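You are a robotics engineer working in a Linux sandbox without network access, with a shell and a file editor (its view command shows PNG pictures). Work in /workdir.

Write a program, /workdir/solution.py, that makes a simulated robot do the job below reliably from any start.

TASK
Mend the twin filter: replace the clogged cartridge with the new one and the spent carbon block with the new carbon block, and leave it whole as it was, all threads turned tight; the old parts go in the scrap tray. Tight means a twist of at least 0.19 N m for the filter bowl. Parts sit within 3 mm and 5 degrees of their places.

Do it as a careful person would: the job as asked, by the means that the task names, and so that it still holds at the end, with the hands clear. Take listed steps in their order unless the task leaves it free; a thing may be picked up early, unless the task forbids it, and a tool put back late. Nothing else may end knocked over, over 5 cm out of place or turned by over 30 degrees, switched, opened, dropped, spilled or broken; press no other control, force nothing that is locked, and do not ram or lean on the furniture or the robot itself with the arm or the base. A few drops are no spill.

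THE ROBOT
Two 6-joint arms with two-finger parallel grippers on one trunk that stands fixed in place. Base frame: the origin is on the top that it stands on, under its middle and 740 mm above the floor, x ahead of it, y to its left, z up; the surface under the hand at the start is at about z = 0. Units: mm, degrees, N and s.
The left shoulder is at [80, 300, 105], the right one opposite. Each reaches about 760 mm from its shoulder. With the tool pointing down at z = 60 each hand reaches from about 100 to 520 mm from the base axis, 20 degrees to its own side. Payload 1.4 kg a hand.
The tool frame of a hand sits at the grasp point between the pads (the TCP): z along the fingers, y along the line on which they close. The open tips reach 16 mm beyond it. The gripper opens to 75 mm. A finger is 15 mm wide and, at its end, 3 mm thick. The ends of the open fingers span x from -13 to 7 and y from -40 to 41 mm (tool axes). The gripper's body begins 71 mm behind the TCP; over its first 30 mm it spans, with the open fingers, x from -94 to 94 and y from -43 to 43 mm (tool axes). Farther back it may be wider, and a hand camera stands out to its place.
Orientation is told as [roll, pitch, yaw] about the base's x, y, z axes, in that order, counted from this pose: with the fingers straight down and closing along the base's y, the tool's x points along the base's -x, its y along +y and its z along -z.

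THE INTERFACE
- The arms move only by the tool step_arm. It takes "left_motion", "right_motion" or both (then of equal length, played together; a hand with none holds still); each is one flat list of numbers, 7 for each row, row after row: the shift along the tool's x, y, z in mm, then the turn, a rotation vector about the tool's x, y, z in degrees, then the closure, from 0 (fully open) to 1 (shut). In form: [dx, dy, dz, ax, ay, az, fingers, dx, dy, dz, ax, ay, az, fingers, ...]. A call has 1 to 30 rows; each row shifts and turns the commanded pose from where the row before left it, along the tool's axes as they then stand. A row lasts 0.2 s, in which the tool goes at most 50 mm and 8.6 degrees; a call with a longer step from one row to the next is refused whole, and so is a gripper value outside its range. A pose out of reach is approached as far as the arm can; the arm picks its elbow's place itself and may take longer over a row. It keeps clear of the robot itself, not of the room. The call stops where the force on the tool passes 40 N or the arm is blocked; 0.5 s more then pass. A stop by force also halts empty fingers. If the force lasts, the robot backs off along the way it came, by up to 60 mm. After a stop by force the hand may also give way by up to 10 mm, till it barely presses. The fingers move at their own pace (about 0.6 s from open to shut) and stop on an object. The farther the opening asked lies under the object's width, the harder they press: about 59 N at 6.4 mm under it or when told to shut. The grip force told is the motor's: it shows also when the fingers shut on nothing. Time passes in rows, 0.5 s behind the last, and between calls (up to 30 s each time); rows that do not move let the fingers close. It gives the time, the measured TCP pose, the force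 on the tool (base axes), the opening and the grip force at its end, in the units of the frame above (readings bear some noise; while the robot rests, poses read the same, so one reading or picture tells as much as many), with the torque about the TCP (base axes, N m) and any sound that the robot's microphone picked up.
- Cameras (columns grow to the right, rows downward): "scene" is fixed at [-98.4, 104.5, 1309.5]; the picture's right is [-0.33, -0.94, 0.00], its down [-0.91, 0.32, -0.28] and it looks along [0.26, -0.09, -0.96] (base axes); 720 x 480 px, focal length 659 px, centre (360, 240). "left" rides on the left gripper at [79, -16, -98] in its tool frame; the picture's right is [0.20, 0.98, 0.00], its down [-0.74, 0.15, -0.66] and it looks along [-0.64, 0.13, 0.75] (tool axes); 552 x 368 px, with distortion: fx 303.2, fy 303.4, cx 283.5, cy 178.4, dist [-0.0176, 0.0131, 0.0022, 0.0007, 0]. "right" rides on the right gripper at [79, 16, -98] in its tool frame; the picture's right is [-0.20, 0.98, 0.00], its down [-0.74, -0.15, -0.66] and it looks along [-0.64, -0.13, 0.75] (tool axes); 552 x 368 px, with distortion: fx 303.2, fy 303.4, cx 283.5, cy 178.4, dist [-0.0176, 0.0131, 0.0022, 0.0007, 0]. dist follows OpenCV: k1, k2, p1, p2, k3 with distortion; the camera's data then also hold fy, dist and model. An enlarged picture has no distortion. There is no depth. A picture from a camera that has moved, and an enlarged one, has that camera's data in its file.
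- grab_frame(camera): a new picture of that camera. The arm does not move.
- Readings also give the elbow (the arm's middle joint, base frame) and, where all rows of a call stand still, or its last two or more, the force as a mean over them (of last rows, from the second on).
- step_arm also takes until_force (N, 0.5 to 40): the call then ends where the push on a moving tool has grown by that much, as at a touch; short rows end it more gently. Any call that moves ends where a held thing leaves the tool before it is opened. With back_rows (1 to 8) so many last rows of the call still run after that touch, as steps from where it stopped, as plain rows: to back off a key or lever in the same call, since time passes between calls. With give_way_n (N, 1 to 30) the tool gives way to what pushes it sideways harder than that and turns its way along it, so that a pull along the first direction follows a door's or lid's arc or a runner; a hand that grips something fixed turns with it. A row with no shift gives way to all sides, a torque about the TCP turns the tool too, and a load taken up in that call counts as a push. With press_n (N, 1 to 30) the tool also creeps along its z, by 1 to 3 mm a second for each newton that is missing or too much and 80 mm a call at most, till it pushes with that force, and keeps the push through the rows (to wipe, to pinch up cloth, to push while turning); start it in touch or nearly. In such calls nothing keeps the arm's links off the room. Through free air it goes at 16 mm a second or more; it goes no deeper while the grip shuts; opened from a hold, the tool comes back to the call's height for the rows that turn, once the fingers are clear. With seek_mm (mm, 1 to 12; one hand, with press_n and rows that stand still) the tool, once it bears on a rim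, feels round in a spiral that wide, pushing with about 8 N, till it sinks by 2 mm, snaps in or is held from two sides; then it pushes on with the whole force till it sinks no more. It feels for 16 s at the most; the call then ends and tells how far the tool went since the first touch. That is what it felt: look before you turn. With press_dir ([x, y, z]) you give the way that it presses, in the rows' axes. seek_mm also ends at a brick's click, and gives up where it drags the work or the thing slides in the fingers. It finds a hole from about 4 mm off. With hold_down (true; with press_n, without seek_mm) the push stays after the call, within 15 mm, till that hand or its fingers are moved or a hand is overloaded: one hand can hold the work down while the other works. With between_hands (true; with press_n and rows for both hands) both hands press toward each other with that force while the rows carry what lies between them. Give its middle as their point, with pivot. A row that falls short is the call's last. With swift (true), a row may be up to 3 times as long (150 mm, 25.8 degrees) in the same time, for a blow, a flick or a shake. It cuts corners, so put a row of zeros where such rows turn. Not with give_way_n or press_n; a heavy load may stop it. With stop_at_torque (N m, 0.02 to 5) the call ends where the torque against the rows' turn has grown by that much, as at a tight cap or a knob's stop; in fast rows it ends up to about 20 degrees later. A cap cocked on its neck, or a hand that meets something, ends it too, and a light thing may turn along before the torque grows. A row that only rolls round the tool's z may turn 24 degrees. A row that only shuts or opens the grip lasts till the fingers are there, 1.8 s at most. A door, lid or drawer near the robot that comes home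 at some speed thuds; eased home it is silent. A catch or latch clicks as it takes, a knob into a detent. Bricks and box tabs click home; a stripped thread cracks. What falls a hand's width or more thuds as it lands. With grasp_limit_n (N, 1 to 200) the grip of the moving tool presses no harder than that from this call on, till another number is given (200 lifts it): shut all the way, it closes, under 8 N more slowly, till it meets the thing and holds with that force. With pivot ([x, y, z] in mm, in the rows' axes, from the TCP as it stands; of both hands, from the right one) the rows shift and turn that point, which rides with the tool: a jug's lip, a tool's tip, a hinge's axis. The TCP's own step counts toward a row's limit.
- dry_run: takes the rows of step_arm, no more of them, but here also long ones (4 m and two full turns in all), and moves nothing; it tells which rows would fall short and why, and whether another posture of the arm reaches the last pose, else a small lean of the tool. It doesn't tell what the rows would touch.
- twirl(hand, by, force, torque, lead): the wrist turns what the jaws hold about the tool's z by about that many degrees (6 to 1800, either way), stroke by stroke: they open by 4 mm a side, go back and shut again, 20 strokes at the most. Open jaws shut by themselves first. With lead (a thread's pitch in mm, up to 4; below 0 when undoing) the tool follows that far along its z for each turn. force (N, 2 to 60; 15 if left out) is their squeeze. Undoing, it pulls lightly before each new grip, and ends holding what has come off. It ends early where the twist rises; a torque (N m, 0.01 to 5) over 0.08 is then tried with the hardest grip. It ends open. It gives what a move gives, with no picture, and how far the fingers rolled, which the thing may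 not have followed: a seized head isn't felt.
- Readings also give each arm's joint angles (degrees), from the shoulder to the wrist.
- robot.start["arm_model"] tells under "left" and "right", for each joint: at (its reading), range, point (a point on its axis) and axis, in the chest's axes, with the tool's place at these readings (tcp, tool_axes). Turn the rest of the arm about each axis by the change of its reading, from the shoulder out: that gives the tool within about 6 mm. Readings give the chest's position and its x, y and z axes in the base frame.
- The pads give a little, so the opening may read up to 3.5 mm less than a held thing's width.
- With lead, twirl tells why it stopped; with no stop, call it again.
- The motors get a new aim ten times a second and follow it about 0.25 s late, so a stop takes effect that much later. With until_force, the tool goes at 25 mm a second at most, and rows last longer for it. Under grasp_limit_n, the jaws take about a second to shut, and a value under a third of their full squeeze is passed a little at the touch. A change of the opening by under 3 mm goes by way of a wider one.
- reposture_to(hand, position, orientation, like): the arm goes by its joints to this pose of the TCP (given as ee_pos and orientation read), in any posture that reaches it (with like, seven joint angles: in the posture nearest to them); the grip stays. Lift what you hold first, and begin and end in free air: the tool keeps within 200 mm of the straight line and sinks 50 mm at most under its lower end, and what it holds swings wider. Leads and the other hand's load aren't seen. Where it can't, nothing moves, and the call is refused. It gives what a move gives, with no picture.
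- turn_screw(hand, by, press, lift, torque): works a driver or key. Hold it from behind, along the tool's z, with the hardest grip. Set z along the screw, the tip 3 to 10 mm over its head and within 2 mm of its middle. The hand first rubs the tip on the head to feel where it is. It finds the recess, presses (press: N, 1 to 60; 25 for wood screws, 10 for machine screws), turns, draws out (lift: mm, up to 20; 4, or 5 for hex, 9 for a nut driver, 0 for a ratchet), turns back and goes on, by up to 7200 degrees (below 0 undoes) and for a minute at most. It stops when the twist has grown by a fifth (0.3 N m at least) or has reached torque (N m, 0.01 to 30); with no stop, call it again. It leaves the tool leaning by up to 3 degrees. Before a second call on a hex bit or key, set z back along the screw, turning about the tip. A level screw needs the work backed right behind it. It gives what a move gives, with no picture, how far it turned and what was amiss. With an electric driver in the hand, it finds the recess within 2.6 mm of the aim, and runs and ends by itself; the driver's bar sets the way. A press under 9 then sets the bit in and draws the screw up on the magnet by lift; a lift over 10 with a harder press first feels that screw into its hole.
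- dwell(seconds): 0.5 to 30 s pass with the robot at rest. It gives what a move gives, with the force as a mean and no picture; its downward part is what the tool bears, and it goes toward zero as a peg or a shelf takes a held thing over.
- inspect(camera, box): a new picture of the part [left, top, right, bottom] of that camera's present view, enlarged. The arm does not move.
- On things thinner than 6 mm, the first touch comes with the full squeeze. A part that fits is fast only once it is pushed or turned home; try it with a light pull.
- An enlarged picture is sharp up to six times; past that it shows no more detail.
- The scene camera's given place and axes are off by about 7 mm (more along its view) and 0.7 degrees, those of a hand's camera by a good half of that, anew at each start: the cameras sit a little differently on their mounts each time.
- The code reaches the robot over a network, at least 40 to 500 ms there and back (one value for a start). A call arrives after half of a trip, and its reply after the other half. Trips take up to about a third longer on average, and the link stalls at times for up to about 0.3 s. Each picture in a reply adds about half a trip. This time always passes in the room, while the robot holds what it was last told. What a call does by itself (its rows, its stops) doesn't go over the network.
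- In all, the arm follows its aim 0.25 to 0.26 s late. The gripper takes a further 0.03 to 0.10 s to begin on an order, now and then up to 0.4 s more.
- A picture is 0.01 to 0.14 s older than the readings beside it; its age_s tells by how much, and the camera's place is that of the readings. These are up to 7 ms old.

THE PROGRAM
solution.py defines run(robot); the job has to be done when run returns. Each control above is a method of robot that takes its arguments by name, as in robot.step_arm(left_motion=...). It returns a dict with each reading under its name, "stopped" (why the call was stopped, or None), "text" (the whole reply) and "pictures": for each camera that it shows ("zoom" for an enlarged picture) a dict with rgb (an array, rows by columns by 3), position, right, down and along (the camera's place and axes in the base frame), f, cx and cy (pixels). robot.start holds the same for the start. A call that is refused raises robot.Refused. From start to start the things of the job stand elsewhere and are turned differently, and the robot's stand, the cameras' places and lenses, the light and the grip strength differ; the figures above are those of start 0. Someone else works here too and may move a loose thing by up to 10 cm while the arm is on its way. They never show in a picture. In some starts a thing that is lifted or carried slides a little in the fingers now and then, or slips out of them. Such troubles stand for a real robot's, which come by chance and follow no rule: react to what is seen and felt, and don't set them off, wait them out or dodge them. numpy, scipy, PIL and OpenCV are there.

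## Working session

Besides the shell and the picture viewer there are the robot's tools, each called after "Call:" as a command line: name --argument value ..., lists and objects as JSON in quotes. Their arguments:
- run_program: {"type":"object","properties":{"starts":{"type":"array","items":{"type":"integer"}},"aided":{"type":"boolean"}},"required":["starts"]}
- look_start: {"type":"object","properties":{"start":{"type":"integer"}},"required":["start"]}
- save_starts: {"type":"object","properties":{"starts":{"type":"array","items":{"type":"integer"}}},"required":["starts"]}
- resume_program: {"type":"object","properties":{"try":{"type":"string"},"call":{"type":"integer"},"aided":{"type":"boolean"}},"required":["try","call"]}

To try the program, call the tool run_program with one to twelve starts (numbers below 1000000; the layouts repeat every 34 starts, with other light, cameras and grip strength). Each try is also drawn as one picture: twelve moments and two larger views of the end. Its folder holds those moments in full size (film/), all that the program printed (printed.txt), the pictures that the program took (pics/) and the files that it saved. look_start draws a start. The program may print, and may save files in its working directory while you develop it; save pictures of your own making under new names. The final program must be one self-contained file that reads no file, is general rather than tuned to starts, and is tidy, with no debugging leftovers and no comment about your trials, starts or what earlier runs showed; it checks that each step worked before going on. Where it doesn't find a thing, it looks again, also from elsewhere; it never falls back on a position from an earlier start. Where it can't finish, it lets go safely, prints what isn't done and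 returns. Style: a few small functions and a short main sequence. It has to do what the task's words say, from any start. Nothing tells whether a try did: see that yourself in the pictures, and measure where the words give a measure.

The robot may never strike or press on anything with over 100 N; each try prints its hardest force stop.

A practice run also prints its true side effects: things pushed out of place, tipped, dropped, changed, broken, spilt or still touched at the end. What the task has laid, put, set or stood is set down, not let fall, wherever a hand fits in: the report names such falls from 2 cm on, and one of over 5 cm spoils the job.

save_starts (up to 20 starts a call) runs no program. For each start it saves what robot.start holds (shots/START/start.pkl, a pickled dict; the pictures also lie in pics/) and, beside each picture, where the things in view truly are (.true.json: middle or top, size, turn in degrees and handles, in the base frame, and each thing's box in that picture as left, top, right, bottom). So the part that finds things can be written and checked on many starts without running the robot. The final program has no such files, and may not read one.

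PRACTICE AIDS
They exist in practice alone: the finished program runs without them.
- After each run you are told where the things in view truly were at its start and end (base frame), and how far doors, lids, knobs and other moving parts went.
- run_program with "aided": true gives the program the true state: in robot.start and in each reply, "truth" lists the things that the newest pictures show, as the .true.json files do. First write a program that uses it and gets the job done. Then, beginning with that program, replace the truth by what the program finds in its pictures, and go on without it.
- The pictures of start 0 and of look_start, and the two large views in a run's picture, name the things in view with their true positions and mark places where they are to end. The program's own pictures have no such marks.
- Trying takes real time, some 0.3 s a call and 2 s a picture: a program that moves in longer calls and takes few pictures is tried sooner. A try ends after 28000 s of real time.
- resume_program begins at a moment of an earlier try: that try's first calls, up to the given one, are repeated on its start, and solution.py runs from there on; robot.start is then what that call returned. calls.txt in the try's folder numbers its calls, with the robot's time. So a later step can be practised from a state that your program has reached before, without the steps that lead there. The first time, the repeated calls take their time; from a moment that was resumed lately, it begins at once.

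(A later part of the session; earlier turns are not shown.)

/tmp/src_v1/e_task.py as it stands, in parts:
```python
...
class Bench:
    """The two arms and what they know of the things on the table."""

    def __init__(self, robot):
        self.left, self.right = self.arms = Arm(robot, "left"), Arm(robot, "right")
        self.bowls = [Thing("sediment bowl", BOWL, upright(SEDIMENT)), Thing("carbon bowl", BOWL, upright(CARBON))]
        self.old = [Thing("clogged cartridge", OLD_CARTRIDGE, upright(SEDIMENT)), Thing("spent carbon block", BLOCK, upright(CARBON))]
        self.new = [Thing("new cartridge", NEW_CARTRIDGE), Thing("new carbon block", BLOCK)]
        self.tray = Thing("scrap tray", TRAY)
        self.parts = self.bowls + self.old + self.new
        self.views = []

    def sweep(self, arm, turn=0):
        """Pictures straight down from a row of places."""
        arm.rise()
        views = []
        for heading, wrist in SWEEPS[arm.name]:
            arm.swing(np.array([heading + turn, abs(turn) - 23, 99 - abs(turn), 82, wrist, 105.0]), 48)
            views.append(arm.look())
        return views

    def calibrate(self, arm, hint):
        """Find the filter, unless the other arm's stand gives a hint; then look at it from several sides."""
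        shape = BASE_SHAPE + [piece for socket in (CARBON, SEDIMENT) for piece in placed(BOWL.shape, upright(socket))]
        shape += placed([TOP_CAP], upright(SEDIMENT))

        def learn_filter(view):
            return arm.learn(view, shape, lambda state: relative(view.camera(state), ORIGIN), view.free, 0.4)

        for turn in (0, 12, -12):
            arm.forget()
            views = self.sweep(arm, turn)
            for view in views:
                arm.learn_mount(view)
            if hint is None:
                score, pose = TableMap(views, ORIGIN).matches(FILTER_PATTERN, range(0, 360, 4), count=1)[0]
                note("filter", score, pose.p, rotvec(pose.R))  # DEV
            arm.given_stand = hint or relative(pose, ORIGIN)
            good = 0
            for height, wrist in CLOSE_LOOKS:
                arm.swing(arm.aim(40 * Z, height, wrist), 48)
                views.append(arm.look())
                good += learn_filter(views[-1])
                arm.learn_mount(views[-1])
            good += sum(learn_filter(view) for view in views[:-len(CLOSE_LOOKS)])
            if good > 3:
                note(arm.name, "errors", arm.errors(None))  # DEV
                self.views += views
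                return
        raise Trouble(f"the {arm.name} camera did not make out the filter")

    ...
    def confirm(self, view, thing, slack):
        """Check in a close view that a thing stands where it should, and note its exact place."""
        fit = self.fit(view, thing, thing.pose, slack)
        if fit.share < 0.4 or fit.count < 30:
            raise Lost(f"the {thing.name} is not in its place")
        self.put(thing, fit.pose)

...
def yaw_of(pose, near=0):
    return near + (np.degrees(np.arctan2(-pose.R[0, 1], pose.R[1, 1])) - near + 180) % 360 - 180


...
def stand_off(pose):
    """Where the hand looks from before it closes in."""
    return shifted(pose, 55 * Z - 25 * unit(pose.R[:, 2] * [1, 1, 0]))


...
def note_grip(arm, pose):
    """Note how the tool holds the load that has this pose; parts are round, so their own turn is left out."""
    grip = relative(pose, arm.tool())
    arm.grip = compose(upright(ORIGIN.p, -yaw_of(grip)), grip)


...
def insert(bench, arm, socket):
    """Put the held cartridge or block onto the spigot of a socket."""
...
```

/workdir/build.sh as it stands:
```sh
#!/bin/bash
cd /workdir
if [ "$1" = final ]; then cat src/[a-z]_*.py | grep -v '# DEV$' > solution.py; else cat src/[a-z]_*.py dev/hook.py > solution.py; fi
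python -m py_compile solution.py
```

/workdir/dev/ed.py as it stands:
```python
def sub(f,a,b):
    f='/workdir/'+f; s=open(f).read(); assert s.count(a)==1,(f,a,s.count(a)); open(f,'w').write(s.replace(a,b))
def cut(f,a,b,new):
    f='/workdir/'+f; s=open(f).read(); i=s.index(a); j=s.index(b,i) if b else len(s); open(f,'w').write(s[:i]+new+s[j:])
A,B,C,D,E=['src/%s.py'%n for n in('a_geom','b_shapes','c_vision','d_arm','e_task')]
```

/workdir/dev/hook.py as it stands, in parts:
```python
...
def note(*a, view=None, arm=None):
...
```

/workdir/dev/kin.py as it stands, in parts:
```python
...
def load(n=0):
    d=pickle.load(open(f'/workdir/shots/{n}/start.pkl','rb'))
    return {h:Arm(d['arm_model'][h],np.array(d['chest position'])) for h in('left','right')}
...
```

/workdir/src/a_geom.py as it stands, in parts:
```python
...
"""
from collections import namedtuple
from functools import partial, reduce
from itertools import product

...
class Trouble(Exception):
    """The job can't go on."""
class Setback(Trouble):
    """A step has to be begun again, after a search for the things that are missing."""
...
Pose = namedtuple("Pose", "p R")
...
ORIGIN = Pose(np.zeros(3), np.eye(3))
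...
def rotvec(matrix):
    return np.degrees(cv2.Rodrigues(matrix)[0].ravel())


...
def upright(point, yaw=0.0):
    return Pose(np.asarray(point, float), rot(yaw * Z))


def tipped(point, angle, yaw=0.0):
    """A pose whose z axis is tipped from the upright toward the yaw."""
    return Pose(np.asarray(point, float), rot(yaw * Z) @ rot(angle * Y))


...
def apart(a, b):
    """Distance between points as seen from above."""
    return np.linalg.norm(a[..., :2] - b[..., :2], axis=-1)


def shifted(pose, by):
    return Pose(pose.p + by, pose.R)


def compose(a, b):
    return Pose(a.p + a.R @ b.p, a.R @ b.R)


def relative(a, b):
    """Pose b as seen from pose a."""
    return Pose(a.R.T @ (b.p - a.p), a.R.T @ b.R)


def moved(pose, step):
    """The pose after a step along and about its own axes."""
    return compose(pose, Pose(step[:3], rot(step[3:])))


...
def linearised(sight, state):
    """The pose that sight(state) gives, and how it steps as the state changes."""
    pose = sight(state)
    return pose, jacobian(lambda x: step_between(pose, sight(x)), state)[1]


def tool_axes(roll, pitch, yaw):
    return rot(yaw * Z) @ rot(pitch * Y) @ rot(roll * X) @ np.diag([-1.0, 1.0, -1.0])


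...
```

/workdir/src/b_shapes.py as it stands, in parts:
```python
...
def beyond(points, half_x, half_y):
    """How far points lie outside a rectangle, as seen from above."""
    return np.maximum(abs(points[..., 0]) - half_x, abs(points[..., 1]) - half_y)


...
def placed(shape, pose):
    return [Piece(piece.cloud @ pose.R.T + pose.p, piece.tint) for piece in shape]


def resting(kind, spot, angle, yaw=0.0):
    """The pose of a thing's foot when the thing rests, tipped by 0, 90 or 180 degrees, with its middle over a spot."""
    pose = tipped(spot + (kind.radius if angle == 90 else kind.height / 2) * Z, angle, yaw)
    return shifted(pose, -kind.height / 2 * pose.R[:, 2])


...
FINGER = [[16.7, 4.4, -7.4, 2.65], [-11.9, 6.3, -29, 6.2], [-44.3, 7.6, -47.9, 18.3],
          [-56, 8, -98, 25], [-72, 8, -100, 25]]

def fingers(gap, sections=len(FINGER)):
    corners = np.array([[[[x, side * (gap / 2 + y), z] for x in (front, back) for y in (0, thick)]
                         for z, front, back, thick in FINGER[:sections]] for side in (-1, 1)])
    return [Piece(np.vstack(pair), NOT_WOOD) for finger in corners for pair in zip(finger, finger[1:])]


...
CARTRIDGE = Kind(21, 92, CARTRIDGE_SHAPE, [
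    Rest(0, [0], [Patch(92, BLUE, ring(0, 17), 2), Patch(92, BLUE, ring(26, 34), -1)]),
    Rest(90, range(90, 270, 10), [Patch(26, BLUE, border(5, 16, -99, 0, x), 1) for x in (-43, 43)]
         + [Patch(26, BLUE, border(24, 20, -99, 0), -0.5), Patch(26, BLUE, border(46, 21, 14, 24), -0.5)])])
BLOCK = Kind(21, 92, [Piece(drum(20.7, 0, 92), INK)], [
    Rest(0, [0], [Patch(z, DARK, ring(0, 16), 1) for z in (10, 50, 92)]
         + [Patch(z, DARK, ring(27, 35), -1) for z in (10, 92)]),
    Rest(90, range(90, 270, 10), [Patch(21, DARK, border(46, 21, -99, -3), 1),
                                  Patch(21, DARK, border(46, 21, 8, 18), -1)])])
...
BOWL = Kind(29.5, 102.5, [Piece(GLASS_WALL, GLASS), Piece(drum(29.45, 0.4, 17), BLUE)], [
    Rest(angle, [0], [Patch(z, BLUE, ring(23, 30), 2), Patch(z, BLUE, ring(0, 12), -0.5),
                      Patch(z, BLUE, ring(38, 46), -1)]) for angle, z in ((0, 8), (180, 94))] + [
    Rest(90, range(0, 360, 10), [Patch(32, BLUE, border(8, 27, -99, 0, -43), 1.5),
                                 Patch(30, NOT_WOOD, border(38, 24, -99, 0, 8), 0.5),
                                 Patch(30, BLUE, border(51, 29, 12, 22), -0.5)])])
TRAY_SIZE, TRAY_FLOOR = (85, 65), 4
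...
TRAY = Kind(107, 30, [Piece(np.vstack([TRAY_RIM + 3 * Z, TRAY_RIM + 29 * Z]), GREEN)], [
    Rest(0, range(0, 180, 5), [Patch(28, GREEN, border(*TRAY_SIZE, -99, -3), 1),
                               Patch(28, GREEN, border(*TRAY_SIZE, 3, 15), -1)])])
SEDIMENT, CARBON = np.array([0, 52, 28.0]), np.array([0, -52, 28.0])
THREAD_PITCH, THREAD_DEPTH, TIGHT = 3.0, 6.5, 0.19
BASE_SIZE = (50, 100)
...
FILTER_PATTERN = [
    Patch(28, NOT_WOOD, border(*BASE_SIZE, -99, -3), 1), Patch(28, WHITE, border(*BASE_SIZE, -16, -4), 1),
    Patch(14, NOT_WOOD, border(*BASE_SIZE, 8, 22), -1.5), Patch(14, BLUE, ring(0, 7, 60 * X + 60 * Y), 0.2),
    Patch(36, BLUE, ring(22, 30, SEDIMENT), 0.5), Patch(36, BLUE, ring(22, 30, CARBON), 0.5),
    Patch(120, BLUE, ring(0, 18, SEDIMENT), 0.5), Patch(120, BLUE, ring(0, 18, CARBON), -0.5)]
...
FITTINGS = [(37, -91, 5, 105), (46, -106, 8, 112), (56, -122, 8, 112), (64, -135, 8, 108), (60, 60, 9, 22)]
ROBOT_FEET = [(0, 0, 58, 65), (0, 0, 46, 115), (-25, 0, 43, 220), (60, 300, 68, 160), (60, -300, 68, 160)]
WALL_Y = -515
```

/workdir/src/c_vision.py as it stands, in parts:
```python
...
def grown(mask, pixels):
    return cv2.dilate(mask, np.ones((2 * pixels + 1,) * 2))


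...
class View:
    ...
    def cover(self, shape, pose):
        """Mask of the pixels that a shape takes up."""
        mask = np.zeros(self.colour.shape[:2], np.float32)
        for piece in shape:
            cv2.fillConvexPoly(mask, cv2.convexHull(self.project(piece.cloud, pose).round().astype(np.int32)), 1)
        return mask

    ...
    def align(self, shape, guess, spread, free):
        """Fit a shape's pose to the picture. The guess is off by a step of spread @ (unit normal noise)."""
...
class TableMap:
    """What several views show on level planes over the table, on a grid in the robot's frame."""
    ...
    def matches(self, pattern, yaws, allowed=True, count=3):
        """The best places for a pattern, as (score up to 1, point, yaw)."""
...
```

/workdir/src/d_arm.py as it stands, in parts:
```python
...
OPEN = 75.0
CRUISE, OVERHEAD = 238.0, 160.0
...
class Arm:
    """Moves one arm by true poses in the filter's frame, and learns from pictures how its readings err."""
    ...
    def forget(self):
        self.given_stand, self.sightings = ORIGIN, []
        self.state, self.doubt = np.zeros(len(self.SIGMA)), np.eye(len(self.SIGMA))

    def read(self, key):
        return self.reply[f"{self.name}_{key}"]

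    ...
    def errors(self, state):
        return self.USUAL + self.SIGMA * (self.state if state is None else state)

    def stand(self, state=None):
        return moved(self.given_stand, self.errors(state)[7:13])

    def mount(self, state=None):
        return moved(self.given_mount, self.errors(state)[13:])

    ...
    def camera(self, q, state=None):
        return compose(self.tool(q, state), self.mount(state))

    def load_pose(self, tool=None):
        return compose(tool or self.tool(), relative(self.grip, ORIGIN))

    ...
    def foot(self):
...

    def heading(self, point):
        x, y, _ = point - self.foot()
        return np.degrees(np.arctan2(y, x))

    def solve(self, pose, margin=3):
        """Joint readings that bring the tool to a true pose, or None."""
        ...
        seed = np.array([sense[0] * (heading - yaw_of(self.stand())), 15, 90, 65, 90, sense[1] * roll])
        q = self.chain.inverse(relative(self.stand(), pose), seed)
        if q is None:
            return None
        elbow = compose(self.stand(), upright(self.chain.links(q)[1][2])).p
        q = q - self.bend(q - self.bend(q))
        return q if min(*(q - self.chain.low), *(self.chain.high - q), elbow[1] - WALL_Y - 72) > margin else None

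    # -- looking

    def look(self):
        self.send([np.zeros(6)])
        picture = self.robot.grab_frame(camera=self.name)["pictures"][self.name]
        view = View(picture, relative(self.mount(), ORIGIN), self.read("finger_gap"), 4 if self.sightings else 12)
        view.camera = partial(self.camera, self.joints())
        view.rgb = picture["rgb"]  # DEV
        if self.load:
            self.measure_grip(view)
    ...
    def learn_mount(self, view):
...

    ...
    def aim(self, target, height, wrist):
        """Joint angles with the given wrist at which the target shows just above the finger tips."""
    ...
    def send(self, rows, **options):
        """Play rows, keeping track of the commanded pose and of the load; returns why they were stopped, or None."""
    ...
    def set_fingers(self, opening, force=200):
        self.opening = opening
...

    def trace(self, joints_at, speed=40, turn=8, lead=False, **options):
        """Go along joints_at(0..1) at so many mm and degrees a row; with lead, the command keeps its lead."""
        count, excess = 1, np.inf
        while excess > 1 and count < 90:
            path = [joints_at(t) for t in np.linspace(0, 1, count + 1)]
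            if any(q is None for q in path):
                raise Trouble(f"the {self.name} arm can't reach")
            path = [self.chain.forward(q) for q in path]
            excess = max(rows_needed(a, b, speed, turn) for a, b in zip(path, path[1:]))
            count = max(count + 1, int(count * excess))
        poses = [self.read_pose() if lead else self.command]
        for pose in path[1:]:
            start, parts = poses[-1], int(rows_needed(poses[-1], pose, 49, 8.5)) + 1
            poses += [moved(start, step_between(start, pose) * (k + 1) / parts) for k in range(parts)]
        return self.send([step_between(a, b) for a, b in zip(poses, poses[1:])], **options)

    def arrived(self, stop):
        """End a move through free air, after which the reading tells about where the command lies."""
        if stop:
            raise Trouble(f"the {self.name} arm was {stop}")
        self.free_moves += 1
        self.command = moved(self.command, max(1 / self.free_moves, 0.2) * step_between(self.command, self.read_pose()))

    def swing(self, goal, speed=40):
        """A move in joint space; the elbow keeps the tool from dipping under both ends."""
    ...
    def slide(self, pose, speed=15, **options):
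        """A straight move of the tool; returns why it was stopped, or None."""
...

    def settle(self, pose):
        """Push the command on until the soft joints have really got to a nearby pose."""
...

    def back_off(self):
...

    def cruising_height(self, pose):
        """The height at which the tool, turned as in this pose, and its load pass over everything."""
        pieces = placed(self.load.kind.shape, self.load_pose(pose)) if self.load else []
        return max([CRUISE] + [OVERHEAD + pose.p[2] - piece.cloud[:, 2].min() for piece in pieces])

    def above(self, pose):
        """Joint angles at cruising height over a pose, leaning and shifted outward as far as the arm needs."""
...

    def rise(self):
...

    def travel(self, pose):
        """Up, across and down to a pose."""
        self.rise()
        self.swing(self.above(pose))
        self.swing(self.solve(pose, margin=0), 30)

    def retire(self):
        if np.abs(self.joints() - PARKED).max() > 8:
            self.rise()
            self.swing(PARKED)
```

View /workdir/start0/pics/000_scene.png

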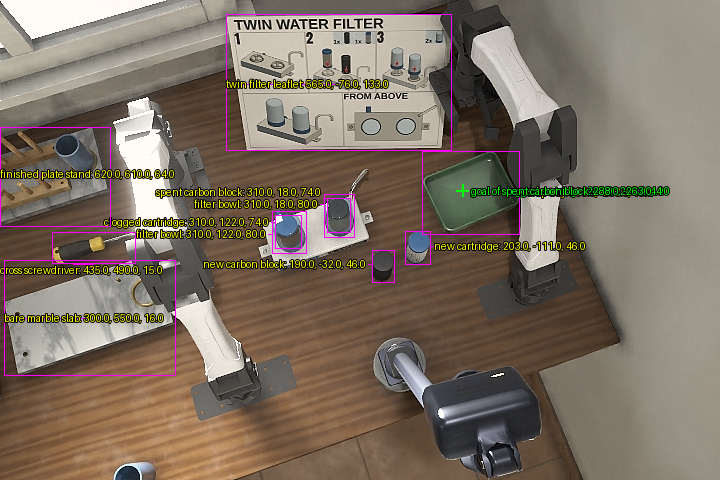

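```bash
cd /workdir; cat > src/e_bench.py <<'EOF'


# ---------------------------------------------------------------- the bench and what is on it

# Heading and wrist angle for pictures of the table; height and wrist angles for close pictures of the filter.
SWEEPS = {"left": [(-12, 59), (12, 59), (35, 59)], "right": [(5, 90), (-5, 59), (20, 59), (44, 59)]}
CLOSE_LOOKS = [(235, (82, 72, 70)), (205, (82, 90, 45)), (195, (70, 90, 0)), (205, (82, 90, -50)),
               (230, (82, 108, -70))]


class Thing:
    """A thing on the bench. Its home is where it sits on the filter; its pose is None while it is carried."""

    def __init__(self, name, kind, home=None, pose=None):
        self.name, self.kind, self.home, self.pose = name, kind, home, pose

    def along(self, share, pose=None):
        """A point of its axis, from the foot (0) to the top (1)."""
        return compose(pose or self.pose, upright(share * self.kind.height * Z)).p

    def is_home(self, pose):
        return bool(self.home and pose and pose.R[2, 2] > 0.9 and apart(pose.p, self.home.p) < 15)

    def at_home(self):
        return self.is_home(self.pose)

    def posts(self):
        top = max(piece.cloud[:, 2].max() for piece in placed(self.kind.shape, self.pose))
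        return [(*self.along(share)[:2], self.kind.radius, top) for share in (0.15, 0.5, 0.85)]

    def opening(self):
        return OPEN if self.kind is BOWL else 60

    def lift(self, pose):
        """How far it goes straight up from a pose to come clear."""
        return 104 if self.kind is BOWL and self.is_home(pose) else 37


class Bench:
    """The two arms and what they know of the things on the table."""

    def __init__(self, robot):
        self.left, self.right = self.arms = Arm(robot, "left"), Arm(robot, "right")
        sediment, carbon = upright(SEDIMENT), upright(CARBON)
        self.bowls = [Thing("sediment bowl", BOWL, shifted(sediment, THREAD_DEPTH * Z), sediment),
                      Thing("carbon bowl", BOWL, shifted(carbon, THREAD_DEPTH * Z), carbon)]
        self.old = [Thing("clogged cartridge", CARTRIDGE, sediment, sediment),
                    Thing("spent carbon block", BLOCK, carbon, carbon)]
        self.new = [Thing("new cartridge", CARTRIDGE, sediment), Thing("new carbon block", BLOCK, carbon)]
        self.tray = Thing("scrap tray", TRAY)
        self.parts = self.bowls + self.old + self.new
        self.table = None

    def others(self, thing=None):
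        return [part for part in self.parts if part.pose and part is not thing]

    def beyond_tray(self, points):
        return beyond((points - self.tray.pose.p) @ self.tray.pose.R, *TRAY_SIZE)

    def in_tray(self, thing):
        return bool(thing.pose and self.tray.pose) and self.beyond_tray(thing.along(0.5)) < 0

    def put(self, thing, pose):
        """Note the pose in which a thing rests; what is in the tray moves with it."""
        if thing is self.tray:
            was, contents = thing.pose or pose, list(filter(self.in_tray, self.parts))
            thing.pose = upright(pose.p, yaw_of(pose) + 180 * round((yaw_of(was) - yaw_of(pose)) / 180))
            for part in contents:
                self.put(part, compose(thing.pose, relative(was, part.pose)))
        elif thing.is_home(pose):
            thing.pose = upright([*thing.home.p[:2], pose.p[2]])
        else:
            x, y, z = pose.R[:, 2]
            thing.pose = tipped(pose.p, 90 - 90 * round(z), np.degrees(np.arctan2(y, x)) * (round(z) == 0))

    # -- finding things

    def sweep(self, arm, turn):
        """Pictures straight down from a row of places."""
        arm.rise()
        views = []
        for heading, wrist in SWEEPS[arm.name]:
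            arm.swing(np.array([heading + turn, abs(turn) - 23, 99 - abs(turn), 82, wrist, 105.0]), 48)
            views.append(arm.look())
        return views

    def calibrate(self, arm, stand):
        """Find the filter, unless the robot's stand is known, and look at it from several sides; returns the views."""
        for turn in (0, 12, -12):
            arm.forget()
            far, close, good = self.sweep(arm, turn), [], 0
            for view in far:
                arm.learn_mount(view)
            if stand is None:
                score, point, yaw = next(TableMap(far, ORIGIN).matches(FILTER_PATTERN, range(0, 360, 4)))
                note("filter", score, point, yaw)  # DEV
            arm.given_stand = stand or relative(upright(point, yaw), ORIGIN)
            for height, wrist in CLOSE_LOOKS:
                arm.swing(arm.aim(40 * Z, height, wrist), 48)
                close.append(arm.look())
                good += arm.learn_filter(close[-1])
                arm.learn_mount(close[-1])
            arm.retire()
            if good + sum(arm.learn_filter(view) for view in far) > 3:
                note(arm.name, "errors", arm.errors(None))  # DEV
                return far + close
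        raise Trouble(f"the {arm.name} camera did not make out the filter")

    def fit(self, view, thing, pose, slack):
        """Fit a thing that rests within about slack mm and degrees of a pose, where no nearer part hides it."""
        eye, middle, free = view.camera(), upright(thing.along(0.5, pose)), view.free
        for other in self.others(thing):
            if thing is self.tray or apart(other.along(0.5), eye.p) < apart(middle.p, eye.p):
                free = free * (1 - grown(view.cover(other.kind.shape, relative(eye, other.pose)), 3))

        def sight(x):
            shift = moved(middle, x * [slack, slack, 1.5, 0.3, 0.3, min(slack, 6)])
            return relative(eye, compose(shift, relative(middle, pose)))
        fit = view.align(thing.kind.shape, *linearised(sight, np.zeros(6)), free)
        note("fit", thing.name, slack, fit.count, fit.seen, compose(eye, fit.pose).p - pose.p, view=view)  # DEV
        return fit._replace(pose=compose(eye, fit.pose))

    def confirm(self, view, thing):
        """Check in a close view that a thing is where it should be, and note its exact place."""
        near, far = (self.fit(view, thing, thing.pose, slack) for slack in (4, 14))
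        fit = far if far.count > 1.2 * near.count + 5 else near
        if near.seen < 25:
            return
        if fit.count < 0.3 * near.seen:
            raise Setback(f"the {thing.name} is not in its place", thing)
        shift = apart(thing.along(0.5), thing.along(0.5, fit.pose))
        self.put(thing, fit.pose)
        if shift > 7:
            raise Setback(f"the {thing.name} has moved")

    def guesses(self, thing):
        """Poses at which the table map shows something like the thing."""
        points = self.table.points
        allowed = beyond(points, *BASE_SIZE) > 10
        for x, y, radius, _ in [post for other in self.others(thing) if thing is not self.tray for post in other.posts()]:
            allowed &= apart(points, np.array([x, y])) > radius + 8
        for x, y, radius, _ in self.right.feet():
            allowed &= apart(points, np.array([x, y])) > radius
        for rest in thing.kind.rests:
            for score, point, yaw in self.table.matches(rest.pattern, rest.yaws, allowed):
                note("guess", thing.name, rest.angle, score, point, yaw)  # DEV
                if score > 0.3:
                    yield resting(thing.kind, point, rest.angle, yaw)

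    def verify(self, thing, pose):
        """How well the best views of the table bear out a guessed pose, and the pose as fitted."""
        def shown(view):
            return (view.free * view.cover(thing.kind.shape, relative(view.camera(), pose))).sum()
        fits = [self.fit(view, thing, pose, 5) for view in sorted(self.table.views, key=shown)[-3:] if shown(view) > 400]
        quality = sum(fit.count for fit in fits) / (sum(fit.seen for fit in fits) + 20)
        note("verify", thing.name, quality, pose.p, pose.R[:, 2])  # DEV
        return quality, max(fits, key=lambda fit: fit.count).pose if fits else pose

    def spot(self, thing):
        """Look for a thing in the table map: where it was, or else anywhere."""
        quality, pose = self.verify(thing, thing.pose) if thing.pose else (0, None)
        if quality < 0.6:
            options = [(quality + 0.1, pose)] + [self.verify(thing, guess) for guess in self.guesses(thing)]
            quality, pose = max(options, key=lambda option: option[0])
        if quality > 0.45:
            self.put(thing, pose)
            note("SPOT", thing.name, quality, thing.along(0.5), thing.pose.R[:, 2])  # DEV
        return quality > 0.45

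    def find(self, missing, views=()):
        """Take stock of the loose things, looking again and from elsewhere as long as one is missing."""
        things = [thing for thing in [self.tray] + self.others() if thing not in missing and not thing.at_home()]
        things += missing
        for turn in (0, 14, -14):
            if turn or not views:
                views = []
                for arm in self.arms:
                    views += self.sweep(self.only(arm), turn)
            self.table = TableMap(views, self.right.stand())
            things = [thing for thing in things if not self.spot(thing)]
            missing = [thing for thing in missing if thing in things]
            if not missing:
                return
        raise Trouble(f"the {missing[0].name} is not to be found")

    # -- room for the hands

    def only(self, arm):
        """Clear the way for one arm."""
        for other in self.arms:
            if other is not arm:
                other.retire()
        return arm

    def obstacles(self, arm, thing, pose):
        """Posts for all that stands about while a thing is handled at a pose."""
        parts = [part for part in self.others(thing) if apart(part.pose.p, pose.p) > 15]
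        return np.array([post for part in parts for post in part.posts()] + FITTINGS + arm.feet())

    def clearance(self, balls, posts):
        """How near some balls (x, y, z, radius) come to the posts, the filter's base, the tray's rim or the wall."""
        points, radii, z = balls[:, :3], balls[:, 3:], balls[:, 2]
        gaps = [np.maximum(apart(points[:, None], posts) - posts[:, 2], z[:, None] - posts[:, 3]),
                np.maximum(beyond(points, *BASE_SIZE), z - SEDIMENT[2]),
                np.maximum(abs(self.beyond_tray(points) + 2) - 2, z - TRAY.height),
                points[:, 1] - WALL_Y - 8]
        return (np.column_stack(gaps) - radii).min() if (z - radii[:, 0]).min() > 2 else -np.inf

    def free_places(self, arm, near):
        """Points of bare table in easy reach and well clear of the loose things, the best first."""
        points = self.table.points
        room = np.minimum(self.table.bare_room, np.minimum(self.beyond_tray(points), 75))
        for part in self.others():
            room = np.minimum(room, apart(points, part.along(0.5)) - 45)
        merit = room - 0.05 * apart(points, near) - 0.5 * np.maximum(abs(apart(points, arm.foot()) - 300) - 70, 0)
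        merit[room < 40] = -np.inf
        for _ in range(5):
            if merit.max() > -np.inf:
                point = points.reshape(-1, 3)[merit.argmax()]
                merit[apart(points, point) < 70] = -np.inf
                yield point
EOF
cat > src/f_task.py <<'EOF'


# ---------------------------------------------------------------- choosing how to hold

# Lean of the tool from a part's axis, and how far under the part's top the pads lie.
# The steep ones are for a part that has fallen over.
GRIPS = [(lean, depth) for lean in (8, 14, 18, 22, 26, 30, 35) for depth in (31, 20)]
STEEP_GRIPS = [(side * lean, depth) for side in (1, -1) for lean, depth in ((52, 28), (62, 28), (90, 46), (122, 66))]
ROOMY, CRAMPED = 18, -10


def grip_on(thing, lean, depth=31):
    """The tool's pose in the frame of a thing that lies in the middle of the pads."""
    axes = tool_axes(0, -lean, 0)
    return Pose((thing.kind.height - depth) * Z + axes @ [5, 0, -4], axes)


def hold(pose, spin, grip):
    """The tool's pose when it holds a thing that has a pose, from a side given by the spin about the thing's axis."""
    return compose(compose(pose, upright(ORIGIN.p, spin)), grip)


def best_spin(bench, arm, thing, pose, grip, margin):
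    """The merit and the spin of the best way to hold a thing at a pose; the merit is -inf where there is none."""
    natural, posts = tool_axes(0, -14, arm.heading(pose.p)), bench.obstacles(arm, thing, pose)
    spins = arm.heading(pose.p) * round(pose.R[2, 2]) + np.arange(0, 360, 15)
    strains = [np.linalg.norm(rotvec(natural.T @ hold(pose, spin, grip).R)) / 15 for spin in spins]
    best = (-np.inf, 0)
    for strain, spin in sorted(zip(strains, spins)):
        tool = hold(pose, spin, grip)
        if ROOMY - strain > best[0] and strain < 9 and tool.R[2, 2] < -0.4:
            tools = [tool, stand_off(tool), shifted(tool, thing.lift(pose) * Z)]
            room = min(ROOMY, bench.clearance(arm.bulk(tools, thing.opening()), posts))
            if room > max(best[0] + strain, CRAMPED) and arm.reaches(tools, margin):
                best = (room - strain, spin)
    return best


def next_stops(bench, arm, thing, goal):
    """Where a thing may be brought, with a cost: to its goal, or aside to be gripped anew."""
    stops = [(0, goal)]
    for rank, point in enumerate(bench.free_places(arm, goal.p)):
        for cost, angle, turn in ((35, 0, 0), (70, 90, 180), (75, 90, 90), (75, 90, -90), (105, 180, 0)):
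            stops.append((cost + rank, resting(thing.kind, point, angle, (arm.heading(point) + turn) * (angle == 90))))
    return sorted(stops, key=lambda stop: stop[0])


def best_stop(bench, arm, thing, grip, stops, margin):
    """The merit, pose and spin of the best stop that can be made with a grip; the goal takes no steep one."""
    best = (-np.inf, None, 0)
    for cost, pose in stops:
        if ROOMY - cost > best[0] and (cost or grip.R[2, 2] < -0.7):
            merit, spin = best_spin(bench, arm, thing, pose, grip, margin)
            if merit - cost > best[0]:
                best = (merit - cost, pose, spin)
    return best


def plan_grip(bench, thing, goal):
    """The arm, grip and spin that bring a thing farthest on its way to the goal."""
    plans = []
    for arm in bench.arms:
        stops = next_stops(bench, arm, thing, goal)
        for lean, depth in GRIPS if thing.pose.R[2, 2] > 0.9 else STEEP_GRIPS:
            grip = grip_on(thing, lean, depth)
            here, spin = best_spin(bench, arm, thing, thing.pose, grip, 5)
            there, stop, _ = best_stop(bench, arm, thing, grip, stops if here > -np.inf else [], 5)
            if stop:
                near, far = sorted(apart(pose.p, arm.foot()) for pose in (thing.pose, stop))
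                effort = far / 50 + max(210 - near, 0) / 10 + min(abs(lean - 14) / 4, 6) + 6 * (depth < 25)
                plans.append((here + there - effort, arm, grip, spin))
                plans[-1] += (lean, depth, here, there, stop)  # DEV
    if not plans:
        raise Trouble(f"no hand can take hold of the {thing.name}")
    p = max(plans, key=lambda plan: plan[0]); note("PLAN", thing.name, p[1].name, *p[4:8], p[3], p[8].p, p[8].R[:, 2])  # DEV
    return max(plans, key=lambda plan: plan[0])[1:4]


# ---------------------------------------------------------------- picking and placing

def close_in(bench, arm, thing, grip, spin):
    """Bring the open fingers round a thing; a loose one is looked at before and after."""
    bench.only(arm).rise()
    arm.opening = thing.opening()
    arm.travel(lambda: stand_off(hold(thing.pose, spin, grip)))
    if not thing.at_home():
        bench.confirm(arm.look(), thing)
    if arm.slide(hold(thing.pose, spin, grip), until_force=12):
        raise Setback(f"the fingers met something on their way to the {thing.name}", thing)
    if not thing.at_home():
        bench.confirm(arm.look(), thing)
    arm.settle(hold(thing.pose, spin, grip))


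def squeeze(arm, thing, force=200):
    arm.set_fingers(0, force)
    note("squeeze", arm.read("finger_gap"), arm.read("grasp_force"), arm.read("force"))  # DEV
    if abs(arm.read("finger_gap") - 2 * thing.kind.radius + 3) > 7:
        arm.set_fingers(thing.opening())
        raise Setback(f"the fingers missed the {thing.name}", thing)


def fetch(bench, thing, goal):
    """Take a thing up; returns the arm that holds it."""
    if thing.kind is BOWL and thing.at_home():
        return unscrew(bench, thing)
    arm, grip, spin = plan_grip(bench, thing, goal)
    close_in(bench, arm, thing, grip, spin)
    squeeze(arm, thing)
    arm.note_grip(thing.pose)
    lift, arm.grip = thing.lift(thing.pose), shifted(arm.grip, -arm.grip.p[1] * Y)
    arm.load, thing.pose = thing, None
    if arm.slide(shifted(arm.tool(), lift * Z), lead=True):
        raise Trouble(f"the {thing.name} does not come up")
    return arm


def hover(bench, arm, stop, spin):
    """Bring the load just over a stop; returns a view from there."""
    def tool():
        return hold(shifted(stop, arm.load.lift(stop) * Z), spin, arm.grip)
    if apart(arm.load_pose().p, stop.p) < 15 and arm.load_pose().R[:, 2] @ stop.R[:, 2] > 0.9:
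        arm.arrived(arm.slide(tool()))
    else:
        bench.only(arm).travel(tool)
    return arm.look()


def lower(arm, stop, spin, stages):
    """Let the load down until it bears, setting it right at some heights; returns how far over the stop it rests."""
    def tool(height):
        return hold(shifted(stop, height * Z), spin, arm.grip)
    for height in stages:
        if arm.slide(tool(height), lead=True, until_force=10):
            break
        arm.settle(tool(height))
        note("stage", height, arm.load_pose().p - stop.p, arm=arm)  # DEV
    for force in (7, 12):
        arm.slide(tool(-4), 5, lead=True, until_force=force)
        note("lowered", arm.load_pose().p - stop.p, arm.read("force"), arm=arm)  # DEV
        if arm.load_pose().p[2] < stop.p[2] + 3.5:
            break
    return arm.load_pose().p[2] - stop.p[2]


def let_go(bench, arm):
    """Leave the load where it rests, and check that it stays there."""
    thing, arm.load = arm.load, None
    bench.put(thing, arm.load_pose())
    arm.set_fingers(thing.opening())
    arm.back_off()
    bench.confirm(arm.look(), thing)


def set_down(bench, arm, stop, spin):
    """Set the load on the table or into the tray."""
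    view = hover(bench, arm, stop, spin)
    if bench.beyond_tray(stop.p) < 0:
        bench.confirm(view, bench.tray)
    if lower(arm, stop, spin, [20]) > 8:
        raise Setback(f"something is under the {arm.load.name}", bench.tray)
    let_go(bench, arm)


def seat(bench, arm, stop, spin):
    """Put the load onto its socket; where it bears on a rim, feel for the way in."""
    hover(bench, arm, stop, spin)
    if lower(arm, stop, spin, [92, 72] if arm.load.kind is BOWL else [26]) > 5:
        arm.send([np.zeros(6)] * 2, press_n=10, seek_mm=6, press_dir=list(-arm.tool().R[2]))
        note("SOUGHT", arm.load_pose().p - stop.p, arm.reply["text"][-300:], arm=arm)  # DEV
    if arm.load_pose().p[2] > stop.p[2] + 5:
        hover(bench, arm, stop, spin)
        raise Setback(f"the {arm.load.name} does not go onto its socket")
    let_go(bench, arm)


def carry(bench, thing, goal, deliver):
    """Bring a thing to the pose goal() and deliver it there; after a setback, take stock and begin again."""
    missing, why = [], "it takes too many new grips"
    for _ in range(12):
        try:
            if missing:
                bench.find(missing)
            missing = []
            arm = next((arm for arm in bench.arms if arm.load), None) or fetch(bench, thing, goal())
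            stops = next_stops(bench, arm, thing, goal())
            merit, stop, spin = best_stop(bench, arm, thing, arm.grip, stops, 0)
            if stop is None:
                raise Trouble(f"there is no place for the {thing.name}")
            note("stop", thing.name, merit, stop.p, stop.R[:, 2], spin)  # DEV
            if stop is stops[0][1]:
                return deliver(bench, arm, stop, spin)
            set_down(bench, arm, stop, spin)
        except Setback as setback:
            note("SETBACK", setback)  # DEV
            missing, why = list(dict.fromkeys(missing + list(setback.missing))), setback
            for arm in bench.arms:
                arm.come_clear()
    raise Trouble(why)


# ---------------------------------------------------------------- the threads

def stroke_range(bench, arm, bowl, grip):
    """The spins between which the hand can turn round a bowl."""
    posts, middle = bench.obstacles(arm, bowl, bowl.pose), arm.heading(bowl.pose.p)

    def clear(spin):
        tools = [hold(shifted(bowl.pose, lift * Z), spin, grip) for lift in (0, 20)]
        return bench.clearance(arm.bulk(tools, OPEN), posts) > 2 and all(arm.solve(tool) is not None for tool in tools)
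    return [([middle] + list(takewhile(clear, middle + sense * np.arange(0, 101, 5))))[-1] for sense in (-1, 1)]


def begin_turning(bench, bowl):
    """Bring the hand that has the longest stroke round a bowl; returns the arm, its grip and the stroke's ends."""
    plans = []
    for arm, lean in product(bench.arms, (14, 22, 30)):
        grip = grip_on(bowl, lean)
        (low, high), (room, spin) = stroke_range(bench, arm, bowl, grip), best_spin(bench, arm, bowl, bowl.pose, grip, 3)
        if high - low > 20 and room > -np.inf:
            plans.append((high - low - 3 * lean - apart(bowl.pose.p, arm.foot()) / 2, arm, grip, low, high, spin))
    if not plans:
        raise Trouble(f"no hand can turn the {bowl.name}")
    _, arm, grip, low, high, spin = max(plans, key=lambda plan: plan[0])
    note("strokes", arm.name, np.degrees(np.arccos(-grip.R[2, 2])), np.array([low, high, spin]) - arm.heading(bowl.pose.p))  # DEV
    close_in(bench, arm, bowl, grip, spin)
    return arm, grip, low, high


def revolve(arm, pose, grip, spin, pitch=0.0, **options):
    """Turn the hand to a spin, on a screw line round a pose; returns why it was stopped, or None."""
    start = yaw_of(arm.tool(), arm.heading(pose.p))

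    def joints_at(t):
        turn = t * (spin - start)
        return arm.solve(hold(shifted(pose, turn / 360 * pitch * Z), start + turn, grip), margin=-5)
    return arm.trace(joints_at, **options)


def stroke(arm, bowl, grip, start, end, force, **options):
    """Grip a bowl at one spin and turn it toward another; returns why that was stopped, or None."""
    arm.set_fingers(OPEN)
    arm.arrived(revolve(arm, bowl.pose, grip, start))
    squeeze(arm, bowl, force)
    stop = revolve(arm, shifted(bowl.pose, (1.5 if end > start else -1) * Z), grip, end, THREAD_PITCH, **options)
    turned = yaw_of(arm.tool(), arm.heading(bowl.pose.p)) - start
    height = np.clip(bowl.pose.p[2] + turned / 360 * THREAD_PITCH - bowl.home.p[2], -THREAD_DEPTH, 0)
    bowl.pose = shifted(bowl.home, height * Z)
    note("stroke", turned, height, arm.read("force"), arm.read("ft_torque"), arm=arm)  # DEV
    return stop


def comes_up(arm):
    """Try a light pull."""
    before = arm.tool()
    stop = arm.slide(shifted(before, 16 * Z), 4, lead=True, until_force=10)
    note("pull", arm.tool().p[2] - before.p[2], arm.read("force"), arm=arm)  # DEV
    return not stop and arm.tool().p[2] > before.p[2] + 5


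def unscrew(bench, bowl):
    """Undo a bowl stroke by stroke until it comes up; returns the arm that holds it."""
    arm, grip, low, high = begin_turning(bench, bowl)
    for _ in range(30):
        stop = stroke(arm, bowl, grip, low, high, 200, stop_at_torque=1.0)
        if stop:
            stroke(arm, bowl, grip, high, max(high - 80, low), 35, turn=4, stop_at_torque=0.25)
        elif bowl.pose.p[2] > bowl.home.p[2] - 1 and comes_up(arm):
            arm.load, arm.grip, bowl.pose = bowl, grip, None
            _, spin = best_spin(bench, arm, bowl, bowl.home, grip, 0)
            revolve(arm, shifted(bowl.home, 16 * Z), grip, np.clip((spin - low + 90) % 360 + low - 90, low, high))
            arm.arrived(arm.slide(hold(shifted(bowl.home, bowl.lift(bowl.home) * Z), spin, grip)))
            return arm
    raise Trouble(f"the {bowl.name} does not come off")


def bears_twist(arm):
    """Lean on the thread little by little; does it take well over the twist that counts as tight?"""
    for _ in range(6):
        arm.send([np.append(np.zeros(3), -1.5 * arm.tool().R[2])])
        note("twist", arm.read("ft_torque"), yaw_of(arm.tool()), arm=arm)  # DEV
        if arm.read("ft_torque")[2] > 2.5 * TIGHT:
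            return True
    return False


def screw_on(bench, arm, stop, spin):
    """Put the held bowl over its cartridge and turn it until it is down and tight."""
    bowl = arm.load
    seat(bench, arm, stop, spin)
    bowl.pose = bowl.home
    arm, grip, low, high = begin_turning(bench, bowl)
    for _ in range(30):
        speed = 8 if bowl.pose.p[2] > SEDIMENT[2] + 2 else 4
        if stroke(arm, bowl, grip, high, low, 35, turn=speed, stop_at_torque=0.25) and bears_twist(arm):
            break
    else:
        raise Setback(f"the {bowl.name} does not get tight")
    arm.set_fingers(OPEN)
    arm.back_off()
    seen = bench.fit(arm.look(), bowl, bowl.pose, 1)
    if max(bowl.pose.p[2], seen.pose.p[2] - 2) > SEDIMENT[2] + 1.5:
        raise Setback(f"the {bowl.name} binds before it is down")


# ---------------------------------------------------------------- the job

def survey(bench):
    """Calibrate both arms on the filter, and find the tray and the new parts."""
    for arm in bench.arms:
        arm.arrived(arm.slide(Pose(arm.tool().p + [-70, 0, 90], tool_axes(0, -22, 0)), 40))
    views = bench.calibrate(bench.left, None)
    views += bench.calibrate(bench.right, bench.left.stand())
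    bench.find([bench.tray] + bench.new, views)


def take_off(bench, bowl):
    def place():
        arm = min(bench.arms, key=lambda arm: apart(bowl.home.p, arm.foot()))
        for point in bench.free_places(arm, bowl.home.p):
            return upright(point)
        raise Trouble(f"there is no room for the {bowl.name}")
    carry(bench, bowl, place, set_down)


def scrap(bench, part):
    def merit(pose):
        room = min([80] + [apart(pose.p, np.array(post)) for other in bench.others(part) for post in other.posts()])
        return room + apart(pose.p, bench.right.foot()) / 100

    def place():
        floor = upright([*bench.tray.pose.p[:2], TRAY_FLOOR], yaw_of(bench.tray.pose))
        return max((upright(compose(floor, upright(side * 40 * X)).p) for side in (-1, 1)), key=merit)
    try:
        carry(bench, part, place, set_down)
    except Trouble:
        if not bench.in_tray(part):
            raise


def put_in(bench, part):
    carry(bench, part, lambda: part.home, seat)


def put_on(bench, bowl):
    carry(bench, bowl, lambda: bowl.home, screw_on)


def stand_down(bench, arm):
    """Leave any load on the table, or on what is under it, and take the hand away."""
    with suppress(Trouble, arm.robot.Refused):
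        if arm.load:
            asides = next_stops(bench, arm, arm.load, arm.load.home)[1:]
            _, stop, spin = best_stop(bench, arm, arm.load, arm.grip, asides, 0)
            if stop:
                set_down(bench, arm, stop, spin)
    with suppress(Trouble, arm.robot.Refused):
        if arm.load:
            arm.slide(shifted(arm.tool(), (15 - arm.tool().p[2]) * Z), until_force=10)
    with suppress(Trouble, arm.robot.Refused):
        arm.load = None
        arm.set_fingers(OPEN)
        arm.come_clear()
        arm.retire()


def run(robot):
    bench = Bench(robot)
    to_do = [step for bowl, old, new in zip(bench.bowls, bench.old, bench.new)
             for step in ((take_off, bowl), (scrap, old), (put_in, new), (put_on, bowl))]
    try:
        survey(bench)
        while to_do:
            action, thing = to_do[0]
            action(bench, thing)
            to_do.pop(0)
    except (Trouble, robot.Refused) as trouble:
        left = (f"{action.__name__.replace('_', ' ')} the {thing.name}" for action, thing in to_do)
        print(f"Stopped: {trouble}. Not done: {', '.join(left)}.")
    for arm in bench.arms:
        stand_down(bench, arm)
EOF
mv src/e_task.py /tmp/e_task_old.py
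python - <<'EOF'
import sys; sys.path.insert(0,'dev')
from ed import *
sub(A,"from collections import namedtuple\n","from collections import namedtuple\nfrom contextlib import suppress\n")
sub(A,"from itertools import product","from itertools import product, takewhile")
sub(D,'''    def heading(self, point):''','''    def feet(self):
        return [(*compose(self.stand(), upright([x, y, 0])).p[:2], radius, top) for x, y, radius, top in ROBOT_FEET]

    def bulk(self, tools, opening):
        """Balls (x, y, z, radius) that cover the open hand and the wrist at some poses of the tool."""
        skin = [[x, side * (opening / 2 + out), z, 0] for z, front, back, thick in FINGER + [[2, 6, -18, 4.5], [-28, 7, -38, 12]]
                for x, side, out in product(np.linspace(back, front, 4), (-1, 1), (0, thick))]
        balls = np.array(skin + WRIST + [[*(self.mount().p + [6, 0, -7]), 20]])
        return np.vstack([np.column_stack([balls[:, :3] @ tool.R.T + tool.p, balls[:, 3]]) for tool in tools])

    def heading(self, point):''')
sub(D,'''    # -- looking
''','''    def reaches(self, tools, margin):
        return all(self.solve(tool, margin) is not None for tool in tools) and self.above(tools[0]) is not None

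    # -- looking
''')
sub(B,'''

def fingers(''','''
# Balls (x, y, z, radius) round the camera's bracket and the wrist.
WRIST = [[30, 0, -110, 15], [-44, 0, -115, 45], [-44, 0, -170, 45], [-44, 0, -225, 45]]


def fingers(''')
s=open(D).read()
s=s.replace('''raise Trouble(f"the {self.name} arm can't reach")''','''raise Setback(f"the {self.name} arm can't reach")''').replace('''raise Trouble(f"the {self.name} arm was {stop}")''','''raise Setback(f"the {self.name} arm was {stop}")''')
open(D,'w').write(s)
cut(D,'    def travel(self, pose):','    def retire','''    def travel(self, tool):
        """Up, across and down to the pose tool(); on the way, see whether the load has shifted."""
        for goal in (self.above, partial(self.solve, margin=0)):
            self.rise()
            if self.load:
                self.look()
                self.rise()
            self.swing(goal(tool()), 35)

''')
sub(D,'''    def cruising_height(''','''    def come_clear(self):
        """Draw the hand back from whatever it is among, as far as it will go."""
        if self.tool().p[2] < OVERHEAD:
            with suppress(Setback):
                self.back_off()

    def cruising_height(''')
EOF
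sed -i "s/src\/%s.py'%n for n in('a_geom','b_shapes','c_vision','d_arm','e_task')\]/src\/%s.py'%n for n in('a_geom','b_shapes','c_vision','d_arm','e_bench','f_task')]/; s/^A,B,C,D,E=/A,B,C,D,E,F=/" dev/ed.py; cat dev/ed.py | tail -1; ./build.sh; cat dev/wall.py; cat dev/resume_head.py
```

```text
A,B,C,D,E,F=['src/%s.py'%n for n in('a_geom','b_shapes','c_vision','d_arm','e_bench','f_task')]
import pickle,numpy as np,cv2,os,sys,json
ims=[]
for k in sorted(map(int,os.listdir('shots')))[:36]:
    s=pickle.load(open(f'shots/{k}/start.pkl','rb')); p=s['pictures']['scene']
    T=[t for c in('scene','left','right') for t in json.load(open(f'shots/{k}/pics/000_{c}.true.json'))['things']]
    B=sorted({tuple(t['centre']) for t in T if t['name']=='filter bowl'})
    O=np.mean(B,0)*[1,1,0]
    x,y=np.meshgrid(np.arange(350,-550,-5.),np.arange(-200,-800,-4.),indexing='ij')
    P=np.stack([x,y,0*x],-1)+O-p['position']
    u=P@p['right']/(P@p['along'])*p['f']+p['cx']; v=P@p['down']/(P@p['along'])*p['f']+p['cy']
    im=cv2.remap(np.ascontiguousarray(p['rgb']),u.astype('f4'),v.astype('f4'),1)
    for yy in(-400,-500,-600): im[::6,(-200-yy)//4]=(255,0,0)
    cv2.putText(im,'%d %d %d'%(k,O[0],O[1]),(2,12),0,.45,(255,255,0)); ims.append(im)
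    print(k,O[:2],[(t['name'][:7],(np.array(t['centre'])-O)[:2].tolist(),t['yaw']) for t in {t['name']:t for t in T if t['name'] in('scrap tray','new cartridge','new carbon block')}.values()])
while len(ims)%9: ims.append(ims[0]*0)
cv2.imwrite('m0.png',np.vstack([np.hstack(ims[i:i+9]) for i in range(0,len(ims),9)])[...,::-1])


class Resumed:
    def __init__(s, robot, d, n):
        s.r = robot; s.start, s.log = pickle.load(open('/workdir/runs/%s/log.pkl' % d, 'rb')); s.n = n; s.i = 0; s.Refused = robot.Refused
    def __getattr__(s, name):
        def f(**k):
            s.i += 1
            if s.i <= s.n:
                assert s.log[s.i - 1][0] == name, ('diverged', s.i)
                _S['mute'] = s.i < s.n
                return s.log[s.i - 1][2]
            return getattr(s.r, name)(**k)
        return f
```

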